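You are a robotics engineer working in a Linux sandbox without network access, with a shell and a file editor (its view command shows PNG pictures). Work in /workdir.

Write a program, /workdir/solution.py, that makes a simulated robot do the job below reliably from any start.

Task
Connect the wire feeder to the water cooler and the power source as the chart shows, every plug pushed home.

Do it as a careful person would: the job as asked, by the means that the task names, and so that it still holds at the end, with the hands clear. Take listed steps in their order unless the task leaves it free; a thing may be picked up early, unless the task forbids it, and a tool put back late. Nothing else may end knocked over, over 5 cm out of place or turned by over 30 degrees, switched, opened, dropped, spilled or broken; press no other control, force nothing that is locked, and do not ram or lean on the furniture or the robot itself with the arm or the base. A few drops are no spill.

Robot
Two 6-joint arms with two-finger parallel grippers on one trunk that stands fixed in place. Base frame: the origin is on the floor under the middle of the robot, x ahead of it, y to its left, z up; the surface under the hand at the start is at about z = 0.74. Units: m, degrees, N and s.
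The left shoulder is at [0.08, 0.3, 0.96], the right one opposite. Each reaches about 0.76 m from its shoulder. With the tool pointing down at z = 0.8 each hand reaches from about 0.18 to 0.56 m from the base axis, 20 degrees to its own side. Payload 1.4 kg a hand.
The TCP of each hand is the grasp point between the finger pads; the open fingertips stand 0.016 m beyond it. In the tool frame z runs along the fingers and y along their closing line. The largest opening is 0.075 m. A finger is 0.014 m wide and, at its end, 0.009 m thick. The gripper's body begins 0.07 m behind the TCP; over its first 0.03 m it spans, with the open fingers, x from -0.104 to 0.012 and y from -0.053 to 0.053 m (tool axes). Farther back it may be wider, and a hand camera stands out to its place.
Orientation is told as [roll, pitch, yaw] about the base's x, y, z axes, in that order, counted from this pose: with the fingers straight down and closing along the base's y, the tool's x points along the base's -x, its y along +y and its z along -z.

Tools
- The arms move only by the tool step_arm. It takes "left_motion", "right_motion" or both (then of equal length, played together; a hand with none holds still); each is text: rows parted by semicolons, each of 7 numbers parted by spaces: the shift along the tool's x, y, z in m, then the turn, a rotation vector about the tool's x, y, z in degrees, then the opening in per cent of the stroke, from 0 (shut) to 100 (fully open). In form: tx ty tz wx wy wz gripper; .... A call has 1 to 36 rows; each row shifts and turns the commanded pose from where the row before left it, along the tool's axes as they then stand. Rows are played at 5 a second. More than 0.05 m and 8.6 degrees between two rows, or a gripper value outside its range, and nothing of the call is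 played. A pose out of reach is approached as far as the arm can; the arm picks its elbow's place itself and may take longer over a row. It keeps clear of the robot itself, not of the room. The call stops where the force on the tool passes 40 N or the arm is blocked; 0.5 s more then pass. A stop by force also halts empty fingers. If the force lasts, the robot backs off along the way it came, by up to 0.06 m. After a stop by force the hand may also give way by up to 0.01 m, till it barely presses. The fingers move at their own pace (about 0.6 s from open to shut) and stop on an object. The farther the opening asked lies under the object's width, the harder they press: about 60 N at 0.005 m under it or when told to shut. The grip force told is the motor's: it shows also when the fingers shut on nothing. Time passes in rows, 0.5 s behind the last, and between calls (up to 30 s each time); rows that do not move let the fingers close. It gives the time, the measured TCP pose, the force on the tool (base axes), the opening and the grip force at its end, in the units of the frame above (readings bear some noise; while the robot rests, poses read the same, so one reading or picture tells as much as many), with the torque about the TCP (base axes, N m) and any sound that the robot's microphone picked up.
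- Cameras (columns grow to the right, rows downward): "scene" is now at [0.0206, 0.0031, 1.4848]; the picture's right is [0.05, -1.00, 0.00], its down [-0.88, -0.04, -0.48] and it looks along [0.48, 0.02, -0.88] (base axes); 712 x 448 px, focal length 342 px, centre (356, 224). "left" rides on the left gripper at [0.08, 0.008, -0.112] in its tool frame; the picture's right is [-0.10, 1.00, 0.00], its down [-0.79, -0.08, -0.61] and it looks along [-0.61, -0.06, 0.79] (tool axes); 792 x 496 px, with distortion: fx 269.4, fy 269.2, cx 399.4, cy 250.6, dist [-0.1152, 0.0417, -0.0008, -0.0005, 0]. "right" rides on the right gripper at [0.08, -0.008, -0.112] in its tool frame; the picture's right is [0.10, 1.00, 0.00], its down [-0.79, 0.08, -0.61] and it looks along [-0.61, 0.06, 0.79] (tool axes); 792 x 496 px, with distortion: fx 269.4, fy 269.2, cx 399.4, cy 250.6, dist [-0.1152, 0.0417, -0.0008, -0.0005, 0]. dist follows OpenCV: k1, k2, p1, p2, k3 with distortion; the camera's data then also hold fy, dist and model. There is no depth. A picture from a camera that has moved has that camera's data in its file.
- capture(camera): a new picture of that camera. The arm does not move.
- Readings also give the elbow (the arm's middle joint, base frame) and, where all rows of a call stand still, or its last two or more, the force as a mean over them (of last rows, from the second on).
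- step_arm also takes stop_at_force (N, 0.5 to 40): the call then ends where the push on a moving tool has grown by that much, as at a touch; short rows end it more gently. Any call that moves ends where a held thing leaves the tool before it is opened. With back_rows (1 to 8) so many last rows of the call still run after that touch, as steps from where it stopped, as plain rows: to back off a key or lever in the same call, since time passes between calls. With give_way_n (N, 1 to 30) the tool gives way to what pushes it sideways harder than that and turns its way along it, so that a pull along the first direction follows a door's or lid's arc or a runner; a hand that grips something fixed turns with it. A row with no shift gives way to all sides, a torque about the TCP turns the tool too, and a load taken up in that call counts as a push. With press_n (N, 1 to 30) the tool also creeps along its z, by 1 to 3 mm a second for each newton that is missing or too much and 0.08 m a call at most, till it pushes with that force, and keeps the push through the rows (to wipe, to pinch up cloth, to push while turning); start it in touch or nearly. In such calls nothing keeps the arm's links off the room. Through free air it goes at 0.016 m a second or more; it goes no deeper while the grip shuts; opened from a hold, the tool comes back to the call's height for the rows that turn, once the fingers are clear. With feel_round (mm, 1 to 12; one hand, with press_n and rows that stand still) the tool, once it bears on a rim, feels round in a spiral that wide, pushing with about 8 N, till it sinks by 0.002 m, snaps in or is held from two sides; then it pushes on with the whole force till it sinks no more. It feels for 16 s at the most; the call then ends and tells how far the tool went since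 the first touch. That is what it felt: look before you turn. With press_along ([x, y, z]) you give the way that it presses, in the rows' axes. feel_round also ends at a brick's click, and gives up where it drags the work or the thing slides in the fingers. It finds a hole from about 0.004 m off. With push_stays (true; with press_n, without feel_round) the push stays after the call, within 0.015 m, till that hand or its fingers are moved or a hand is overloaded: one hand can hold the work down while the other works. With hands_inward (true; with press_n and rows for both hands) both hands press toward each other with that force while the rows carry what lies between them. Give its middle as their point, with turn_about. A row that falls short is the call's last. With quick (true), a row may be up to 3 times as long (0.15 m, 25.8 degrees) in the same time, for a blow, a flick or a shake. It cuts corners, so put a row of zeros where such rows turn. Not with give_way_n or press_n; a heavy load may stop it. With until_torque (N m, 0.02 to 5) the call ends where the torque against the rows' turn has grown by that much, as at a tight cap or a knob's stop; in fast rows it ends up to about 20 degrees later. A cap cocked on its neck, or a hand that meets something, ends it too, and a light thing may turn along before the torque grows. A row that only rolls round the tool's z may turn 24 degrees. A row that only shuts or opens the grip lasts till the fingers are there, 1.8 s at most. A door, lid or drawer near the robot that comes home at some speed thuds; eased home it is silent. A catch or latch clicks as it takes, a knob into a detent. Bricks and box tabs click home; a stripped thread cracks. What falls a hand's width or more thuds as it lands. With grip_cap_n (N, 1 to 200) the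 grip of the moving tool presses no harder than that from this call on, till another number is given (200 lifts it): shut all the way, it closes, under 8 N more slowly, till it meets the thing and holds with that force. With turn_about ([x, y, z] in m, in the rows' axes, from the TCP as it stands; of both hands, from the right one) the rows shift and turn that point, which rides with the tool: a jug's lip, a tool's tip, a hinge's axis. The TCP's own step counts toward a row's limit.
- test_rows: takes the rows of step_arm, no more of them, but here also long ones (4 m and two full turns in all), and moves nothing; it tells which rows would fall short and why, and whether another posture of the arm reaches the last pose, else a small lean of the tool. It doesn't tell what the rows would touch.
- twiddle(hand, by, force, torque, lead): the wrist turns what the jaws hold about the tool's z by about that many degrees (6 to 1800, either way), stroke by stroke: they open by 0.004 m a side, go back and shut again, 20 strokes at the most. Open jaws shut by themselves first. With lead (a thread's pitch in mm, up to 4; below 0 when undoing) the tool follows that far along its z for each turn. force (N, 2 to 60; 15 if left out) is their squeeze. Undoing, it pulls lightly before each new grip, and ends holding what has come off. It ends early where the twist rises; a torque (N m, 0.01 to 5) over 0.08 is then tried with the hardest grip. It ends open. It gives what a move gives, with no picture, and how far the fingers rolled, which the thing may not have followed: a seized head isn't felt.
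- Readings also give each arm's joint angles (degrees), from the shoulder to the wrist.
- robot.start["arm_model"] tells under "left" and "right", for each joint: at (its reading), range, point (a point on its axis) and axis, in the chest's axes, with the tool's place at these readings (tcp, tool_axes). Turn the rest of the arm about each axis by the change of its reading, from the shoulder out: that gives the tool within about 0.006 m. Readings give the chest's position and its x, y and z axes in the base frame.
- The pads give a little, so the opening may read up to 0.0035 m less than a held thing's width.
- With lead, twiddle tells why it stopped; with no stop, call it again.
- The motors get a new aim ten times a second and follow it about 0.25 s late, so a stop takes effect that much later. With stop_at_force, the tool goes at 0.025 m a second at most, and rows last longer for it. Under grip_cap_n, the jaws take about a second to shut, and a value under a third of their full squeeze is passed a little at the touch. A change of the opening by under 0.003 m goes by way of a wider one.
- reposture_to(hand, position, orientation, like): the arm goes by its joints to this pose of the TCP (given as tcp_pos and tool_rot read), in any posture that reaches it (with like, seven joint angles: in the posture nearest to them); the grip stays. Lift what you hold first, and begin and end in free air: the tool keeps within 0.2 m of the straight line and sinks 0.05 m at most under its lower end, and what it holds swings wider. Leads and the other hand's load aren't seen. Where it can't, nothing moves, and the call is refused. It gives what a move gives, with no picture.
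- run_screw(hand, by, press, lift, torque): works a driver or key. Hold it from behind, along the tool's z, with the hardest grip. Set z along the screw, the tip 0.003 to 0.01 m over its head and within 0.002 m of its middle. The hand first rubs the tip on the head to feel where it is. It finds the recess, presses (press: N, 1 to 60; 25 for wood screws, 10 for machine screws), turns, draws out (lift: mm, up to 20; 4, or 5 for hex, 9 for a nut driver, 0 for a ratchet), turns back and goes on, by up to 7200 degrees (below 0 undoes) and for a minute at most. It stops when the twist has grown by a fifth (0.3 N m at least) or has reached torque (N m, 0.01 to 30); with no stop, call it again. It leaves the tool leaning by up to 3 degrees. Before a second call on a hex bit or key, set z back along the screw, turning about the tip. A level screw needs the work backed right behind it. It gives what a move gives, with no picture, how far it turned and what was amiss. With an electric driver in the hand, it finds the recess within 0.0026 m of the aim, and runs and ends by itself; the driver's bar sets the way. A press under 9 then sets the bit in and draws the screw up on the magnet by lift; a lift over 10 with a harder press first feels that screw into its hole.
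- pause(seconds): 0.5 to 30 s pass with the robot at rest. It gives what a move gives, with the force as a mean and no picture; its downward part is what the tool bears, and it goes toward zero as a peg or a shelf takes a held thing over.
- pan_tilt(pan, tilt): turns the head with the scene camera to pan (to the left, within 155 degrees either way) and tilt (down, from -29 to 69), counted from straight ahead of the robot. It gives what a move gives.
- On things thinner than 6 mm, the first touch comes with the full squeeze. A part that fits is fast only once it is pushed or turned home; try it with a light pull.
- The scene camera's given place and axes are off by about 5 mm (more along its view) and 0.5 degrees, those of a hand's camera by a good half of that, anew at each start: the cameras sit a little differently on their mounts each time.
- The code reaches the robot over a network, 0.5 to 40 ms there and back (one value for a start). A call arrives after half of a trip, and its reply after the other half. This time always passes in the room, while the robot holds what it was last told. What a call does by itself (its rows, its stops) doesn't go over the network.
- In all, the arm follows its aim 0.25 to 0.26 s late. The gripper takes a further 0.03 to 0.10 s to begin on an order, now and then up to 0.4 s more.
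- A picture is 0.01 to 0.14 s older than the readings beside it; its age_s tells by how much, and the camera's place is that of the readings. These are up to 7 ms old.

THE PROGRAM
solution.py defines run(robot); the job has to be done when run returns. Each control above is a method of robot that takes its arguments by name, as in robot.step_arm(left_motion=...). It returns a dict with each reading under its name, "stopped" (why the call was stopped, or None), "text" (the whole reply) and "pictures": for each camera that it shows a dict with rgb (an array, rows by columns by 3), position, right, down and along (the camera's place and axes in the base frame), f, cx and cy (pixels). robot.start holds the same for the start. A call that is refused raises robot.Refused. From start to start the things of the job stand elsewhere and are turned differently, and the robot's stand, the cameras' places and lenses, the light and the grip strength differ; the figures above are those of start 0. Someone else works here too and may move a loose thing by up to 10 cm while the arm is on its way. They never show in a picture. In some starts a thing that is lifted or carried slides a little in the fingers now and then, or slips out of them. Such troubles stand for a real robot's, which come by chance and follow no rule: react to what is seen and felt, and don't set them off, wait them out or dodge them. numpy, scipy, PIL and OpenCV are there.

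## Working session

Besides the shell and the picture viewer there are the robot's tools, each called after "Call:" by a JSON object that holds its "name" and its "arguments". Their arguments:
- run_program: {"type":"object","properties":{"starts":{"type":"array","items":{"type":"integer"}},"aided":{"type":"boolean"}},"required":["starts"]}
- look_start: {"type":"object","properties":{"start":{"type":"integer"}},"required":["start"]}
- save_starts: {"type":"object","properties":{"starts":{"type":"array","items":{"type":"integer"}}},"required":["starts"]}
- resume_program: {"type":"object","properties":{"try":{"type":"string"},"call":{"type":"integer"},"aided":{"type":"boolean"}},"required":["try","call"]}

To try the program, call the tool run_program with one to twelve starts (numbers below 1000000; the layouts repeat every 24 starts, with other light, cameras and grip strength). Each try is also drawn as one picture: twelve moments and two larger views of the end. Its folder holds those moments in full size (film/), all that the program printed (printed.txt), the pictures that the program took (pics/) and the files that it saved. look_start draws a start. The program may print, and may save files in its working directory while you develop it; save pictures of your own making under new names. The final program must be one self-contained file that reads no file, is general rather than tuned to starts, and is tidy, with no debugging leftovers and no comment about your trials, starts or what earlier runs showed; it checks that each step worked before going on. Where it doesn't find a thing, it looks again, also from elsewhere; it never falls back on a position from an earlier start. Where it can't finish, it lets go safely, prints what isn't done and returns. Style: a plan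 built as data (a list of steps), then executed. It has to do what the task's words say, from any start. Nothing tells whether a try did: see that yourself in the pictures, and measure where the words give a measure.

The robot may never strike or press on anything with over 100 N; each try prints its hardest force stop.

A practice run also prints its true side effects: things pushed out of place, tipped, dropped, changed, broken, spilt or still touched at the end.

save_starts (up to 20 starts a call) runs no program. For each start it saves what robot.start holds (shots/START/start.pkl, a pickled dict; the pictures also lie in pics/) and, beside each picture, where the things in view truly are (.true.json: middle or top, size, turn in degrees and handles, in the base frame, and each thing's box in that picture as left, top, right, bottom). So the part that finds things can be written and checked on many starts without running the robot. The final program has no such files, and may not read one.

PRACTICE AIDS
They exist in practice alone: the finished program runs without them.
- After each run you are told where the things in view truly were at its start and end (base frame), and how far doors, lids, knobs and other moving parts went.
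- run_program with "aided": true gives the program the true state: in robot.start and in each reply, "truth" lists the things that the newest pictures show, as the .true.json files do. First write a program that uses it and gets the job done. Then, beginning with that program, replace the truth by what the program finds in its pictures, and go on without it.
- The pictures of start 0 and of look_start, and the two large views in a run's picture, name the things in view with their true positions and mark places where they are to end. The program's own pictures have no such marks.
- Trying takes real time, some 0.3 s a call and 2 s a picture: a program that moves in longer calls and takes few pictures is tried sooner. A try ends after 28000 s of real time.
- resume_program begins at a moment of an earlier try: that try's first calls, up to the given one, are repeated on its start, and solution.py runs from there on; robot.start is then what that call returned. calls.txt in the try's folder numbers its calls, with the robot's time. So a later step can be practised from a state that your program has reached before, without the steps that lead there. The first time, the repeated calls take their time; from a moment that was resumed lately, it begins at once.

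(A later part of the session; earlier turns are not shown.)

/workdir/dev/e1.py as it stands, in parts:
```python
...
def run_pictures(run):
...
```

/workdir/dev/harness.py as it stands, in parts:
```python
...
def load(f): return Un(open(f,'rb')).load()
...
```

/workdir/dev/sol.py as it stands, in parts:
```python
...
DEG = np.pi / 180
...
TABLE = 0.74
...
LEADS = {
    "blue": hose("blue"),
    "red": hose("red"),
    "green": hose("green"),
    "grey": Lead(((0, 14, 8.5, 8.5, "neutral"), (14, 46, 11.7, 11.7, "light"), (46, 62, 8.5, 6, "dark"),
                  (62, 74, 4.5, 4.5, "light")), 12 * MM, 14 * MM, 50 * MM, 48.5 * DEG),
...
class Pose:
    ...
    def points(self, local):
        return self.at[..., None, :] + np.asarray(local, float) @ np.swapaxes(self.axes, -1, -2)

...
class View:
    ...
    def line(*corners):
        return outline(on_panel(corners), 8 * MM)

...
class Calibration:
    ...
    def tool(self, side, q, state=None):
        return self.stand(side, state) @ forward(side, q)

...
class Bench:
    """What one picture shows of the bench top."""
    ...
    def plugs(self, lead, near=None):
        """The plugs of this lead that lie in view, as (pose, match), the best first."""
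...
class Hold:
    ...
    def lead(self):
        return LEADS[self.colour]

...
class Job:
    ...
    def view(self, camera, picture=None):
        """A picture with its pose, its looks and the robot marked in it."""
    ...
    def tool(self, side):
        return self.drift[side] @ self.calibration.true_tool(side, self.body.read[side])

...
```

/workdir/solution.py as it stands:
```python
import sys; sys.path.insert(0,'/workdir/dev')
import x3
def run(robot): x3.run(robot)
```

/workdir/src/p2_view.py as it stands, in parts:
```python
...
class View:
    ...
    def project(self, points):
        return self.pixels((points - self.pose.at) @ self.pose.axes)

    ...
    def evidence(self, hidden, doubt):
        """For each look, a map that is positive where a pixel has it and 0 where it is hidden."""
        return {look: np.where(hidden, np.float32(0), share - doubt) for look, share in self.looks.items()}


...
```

View /workdir/dev/g.png

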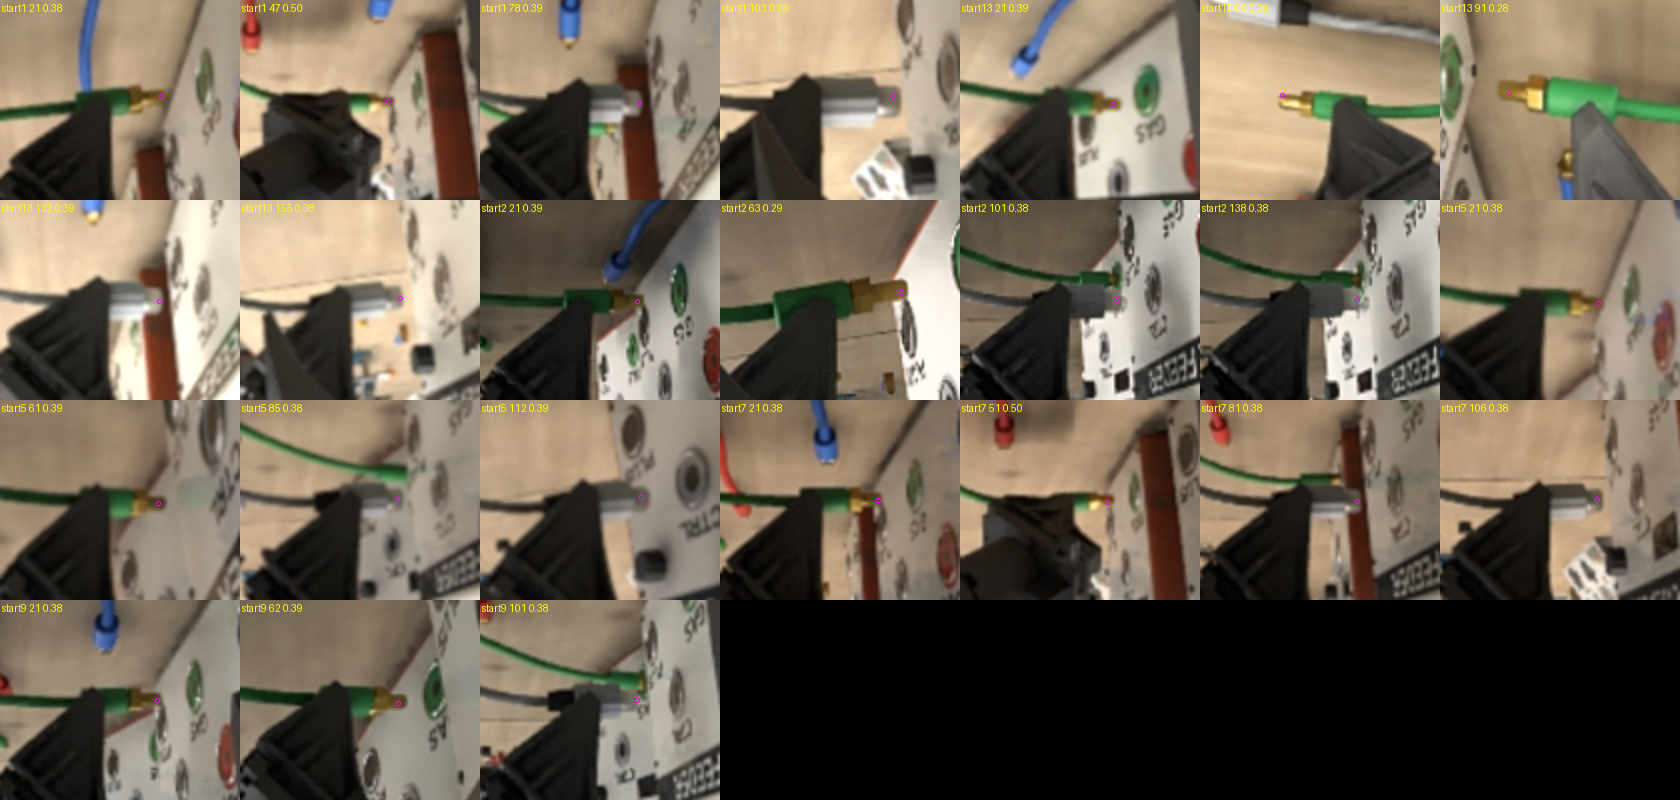

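```bash
cd /workdir; cat > dev/hv.py <<'E'
import sys; sys.path.insert(0,'/workdir/dev')
from e1 import *
import harness as H
from PIL import ImageDraw
# hover pictures: hv.py run:call:colour ...
ims=[]
for a in sys.argv[1:]:
    run,n,colour=a.split(':'); n=int(n); d,pics=run_pictures(run); _,cam,p,r,tr,_=[x for x in pics if x[0]==n][0]
    job,(cam,pose)=H.load(f'{d}/snap_{n:03d}_look.pkl'); v=job.view(cam,p); v.pose=pose; b=Bench(v,job.calibration,job.seated); lead=LEADS[colour]; T=job.tool(cam)
    im=Image.fromarray(p['rgb']); D=ImageDraw.Draw(im); s=a
    for pl,m in b.plugs(lead,T.at*[1,1,0]+[0,0,TABLE]):
        uv,_=v.project(pl.points([(0,0,0),(-lead.length,0,0)])); D.line([*uv[0],*uv[1]],fill=(255,0,255)); D.ellipse([*(uv[0]-2),*(uv[0]+2)],fill=(255,0,255))
        s+=f' | m {m:.2f} at {(pl.at-pl.ahead*lead.length/2)[:2].round(3)} hd {pl.heading/DEG:.0f}'
    print(s,[(t['centre'],t['yaw']) for t in tr or [] if t['name']==colour+' plug'])
    ev=np.dstack([np.clip(b.evidence[k]*255+128,0,255) for k in (lead.look,'wood','dark')]).astype(np.uint8)
    box=(280,40,520,280); t=Image.new('RGB',(240,480)); t.paste(im.crop(box),(0,0)); t.paste(Image.fromarray(ev).crop(box),(0,240)); ims.append(t)
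g=Image.new('RGB',(240*len(ims),480))
for i,im in enumerate(ims): g.paste(im,(240*i,0))
g.save('/workdir/dev/g.png')
E
python3 dev/hv.py 018_start5:100:grey 018_start9:89:grey 018_start9:117:grey 018_start13:139:grey 018_start13:143:grey 018_start13:191:black; sed -n 60,189p src/p2_view.py
```

```text
018_start5:100:grey | m 0.48 at [ 0.315 -0.495] hd -78 | m -0.25 at [ 0.3   -0.426] hd 104 [([0.47, -0.12, 0.855], -89.0), ([0.315, -0.494, 0.752], -167.0)]
018_start9:89:grey | m 0.46 at [0.193 0.142] hd -86 | m -0.33 at [0.193 0.06 ] hd -64 [([0.298, 0.125, 0.752], 180.0), ([0.276, -0.376, 0.752], -7.0)]
018_start9:117:grey | m 0.39 at [ 0.271 -0.438] hd 95 | m -0.16 at [ 0.258 -0.359] hd 91 [([0.473, -0.069, 0.855], 100.0), ([0.27, -0.429, 0.752], -175.0)]
018_start13:139:grey | m 0.38 at [ 0.257 -0.383] hd 71 | m -0.10 at [ 0.27  -0.312] hd 79 [([0.516, -0.024, 0.855], -93.0), ([0.265, -0.369, 0.752], 173.0)]
018_start13:143:grey | m 0.13 at [ 0.265 -0.372] hd -96 | m -0.28 at [ 0.286 -0.261] hd -104 | m -0.45 at [ 0.271 -0.331] hd 86 [([0.516, -0.024, 0.855], -93.0), ([0.265, -0.369, 0.752], 173.0)]
018_start13:191:black | m -0.01 at [ 0.277 -0.164] hd -94 [([0.294, 0.317, 0.753], -2.0), ([0.275, -0.205, 0.753], 177.0)]

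    def project(self, points):
        return self.pixels((points - self.pose.at) @ self.pose.axes)

    def rays_at(self, uv):
        matrix = np.array([[self.focal[0], 0, self.centre[0]], [0, self.focal[1], self.centre[1]], [0, 0, 1]])
        flat = cv2.undistortPoints(np.asarray(uv, float).reshape(-1, 1, 2), matrix, self.lens).reshape(uv.shape)
        return np.concatenate([flat, np.ones_like(flat[..., :1])], -1) @ self.pose.axes.T

    def rays(self, step):
        """The direction of every step-th pixel's ray."""
        return self.rays_at(np.dstack(np.meshgrid(*((np.arange(n // step) + 0.5) * step - 0.5 for n in self.size))))

    def enlarged(self, small):
        return cv2.resize(small.astype(np.uint8), tuple(int(n) for n in self.size), interpolation=cv2.INTER_NEAREST)

    def mark_hand(self, mount, opening):
        """Marks the pixels that the camera's own gripper covers."""
        finger = FINGER_PIECES + [0, opening / 2, 0]
        for piece in [*finger, *(finger * [1, -1, 1]), *GRIPPER_PIECES]:
            fill_hull(self.robot, self.pixels((piece - mount.at) @ mount.axes)[0])

    def mark_balls(self, centres, radii):
        local = (centres - self.pose.at) @ self.pose.axes
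        for uv, depth, radius in zip(self.pixels(local)[0], local[:, 2], radii):
            if depth > 0.05 and np.abs(uv).max() < 2000:
                cv2.circle(self.robot, (int(uv[0]), int(uv[1])), int(self.focal[0] * radius / depth), 1, -1)

    def mark_trunk(self):
        rays = self.rays(2)
        self.robot |= self.enlarged(np.any([box.hit_by(self.pose.at, rays) < np.inf for box in TRUNK[:2]], 0))

    def classify(self):
        """For each look a map from 0 to 1, judged against the colour of the wooden bench."""
        logs = np.log(cv2.GaussianBlur(self.rgb, (0, 0), 0.6) + 10)
        tint = np.dstack([logs[..., 0] - logs[..., 1], logs[..., 2] - logs[..., 1], logs[..., 1]])
        rays = self.rays(4)
        ground = self.pose.at + rays * ((TABLE - self.pose.at[2]) / np.minimum(rays[..., 2:], -1e-3))
        near = (np.hypot(ground[..., 0] - 0.3, ground[..., 1]) < 0.55) & (self.robot[2::4, 2::4] == 0)
        bench = tint[2::4, 2::4][near if near.sum() > 200 else self.robot[2::4, 2::4] == 0]
        wood = np.array([0.17, -0.28, 5.0])
        for width in (0.15, 0.1, 0.06):
            close = np.hypot(*(bench - wood)[:, :2].T) < width
            if close.sum() > 20:
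                wood = np.median(bench[close], 0)
        red, blue, bright = np.moveaxis(tint - wood.astype(np.float32), -1, 0)
        woody = ramp(np.hypot(red, blue), 0.17, 0.08)
        reach = self.focal[0] * (0.025 if self.camera == "scene" else 0.06)
        bright = bright - smooth(bright * woody ** 4, reach) / (smooth(woody ** 4, reach) + 0.01)
        speck = cv2.getStructuringElement(cv2.MORPH_ELLIPSE, (5, 5))
        bluish = ramp(blue - 0.5 * red, 0.38, 0.72) * ramp(red, -0.1, -0.25)
        colourless = ramp(np.hypot(red + 0.1, blue - 0.15), 0.3, 0.2) * ramp(cv2.dilate(bluish, speck), 0.7, 0.3)
        neutral = colourless * ramp(blue - red - 0.25 * np.minimum(bright + 0.2, 0), 0.07, 0.22)
        dark = cv2.morphologyEx(ramp(bright, -0.05, -0.3) * neutral, cv2.MORPH_CLOSE, speck)
        self.looks = {
            "red": ramp(red, 0.2, 0.6) * ramp(blue, -0.45, -0.2),
            "green": ramp(red + 0.5 * blue, -0.2, -0.55) * ramp(red, -0.2, -0.45) * ramp(blue, 0.2, 0.0),
            "blue": bluish,
            "brass": ramp(blue, -0.08, -0.3) * ramp(np.abs(red), 0.45, 0.25),
            "light": neutral * (1 - dark),
            "dark": neutral * dark,
            "neutral": neutral,
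            "wood": woody * ramp(bright, -0.9, -0.55),
        }
        contrast = self.shade - smooth(self.shade, reach)
        self.looks.update(paper=ramp(contrast, -0.05, 0.2), ink=ramp(contrast, -0.05, -0.4))

    def evidence(self, hidden, doubt):
        """For each look, a map that is positive where a pixel has it and 0 where it is hidden."""
        return {look: np.where(hidden, np.float32(0), share - doubt) for look, share in self.looks.items()}


def climb(score, starts, spread, rounds=7, keep=12, brood=25):
    """Searches for the highest score, from many starts and then ever closer round the best."""
    crowd = np.atleast_2d(starts)
    for shrink in 0.65 ** np.arange(rounds):
        best = crowd[np.argsort(-score(crowd))[:keep]]
        young = np.repeat(best, brood * keep // len(best), 0)
        crowd = np.vstack([best, young + shrink * RANDOM.normal(size=young.shape) * spread])
    marks = score(crowd)
    return crowd[np.argmax(marks)], marks.max()


def outline(corners, step):
    """Points along a line through the corners, each with a second one a little farther on."""
    points = []
    for a, b in zip(corners[:-1], corners[1:]):
        count = max(1, round(np.linalg.norm(b - a) / step))
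        at = a + (np.arange(count)[:, None] + 0.5) / count * (b - a)
        points.append(np.stack([at, at + 0.01 * step * unit(b - a)], 1))
    return np.vstack(points)


def edge_normals(view, edges):
    """The edges' pixels, the normals from their dark side to their bright side, and which are in view."""
    uv, inside = view.pixels(edges)
    along = unit(uv[:, 1] - uv[:, 0] + 1e-12)
    return uv[:, 0], np.stack([-along[:, 1], along[:, 0]], -1), inside[:, 0]


def fit_edges(view, edges_at, information, x, spans, hidden=None):
    """Finds the x that lays the model edges_at(x) on the picture's edges; x's prior is about zero.

    Returns x, the information on it, and the numbers of edge points that match and that are in view.
    """
    for span in spans:
        uv, normal, usable = edge_normals(view, edges_at(x))
        if hidden is not None:
            usable &= sample(hidden, uv) == 0
        offsets = np.arange(-span - 1, span + 1.01, 0.5)
        profile = sample(view.shade, uv[:, None] + normal[:, None] * offsets[:, None])
        rise, offsets = profile[:, 2:] - profile[:, :-2], offsets[2:-2]
        peak = np.argmax(rise[:, 1:-1] * np.exp(-0.5 * (offsets / span) ** 2), 1)
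        before, top, after = (rise[np.arange(len(uv)), peak + k] for k in range(3))
        found = usable & (top > 0.04) & (top >= before) & (top >= after)
        shift = offsets[peak] + 0.25 * (before - after) / np.minimum(before - 2 * top + after, -1e-6)

        def misfit(at):
            return (((view.pixels(edges_at(at)[:, 0])[0] - uv) * normal).sum(1) - shift)[found]

        error = misfit(x)
        slope = np.stack([(misfit(x + 1e-5 * e) - error) / 1e-5 for e in np.eye(len(x))], 1)
        for _ in range(4):
            weight = 0.5 / (1 + (error / (0.4 * span)) ** 2) ** 2
            total = information + slope.T @ (slope * weight[:, None])
            step = np.linalg.solve(total, -slope.T @ (weight * error) - information @ x)
            x, error = x + step, error + slope @ step
    return x, total, int((np.abs(error) < 0.9).sum()), int(usable.sum())
```

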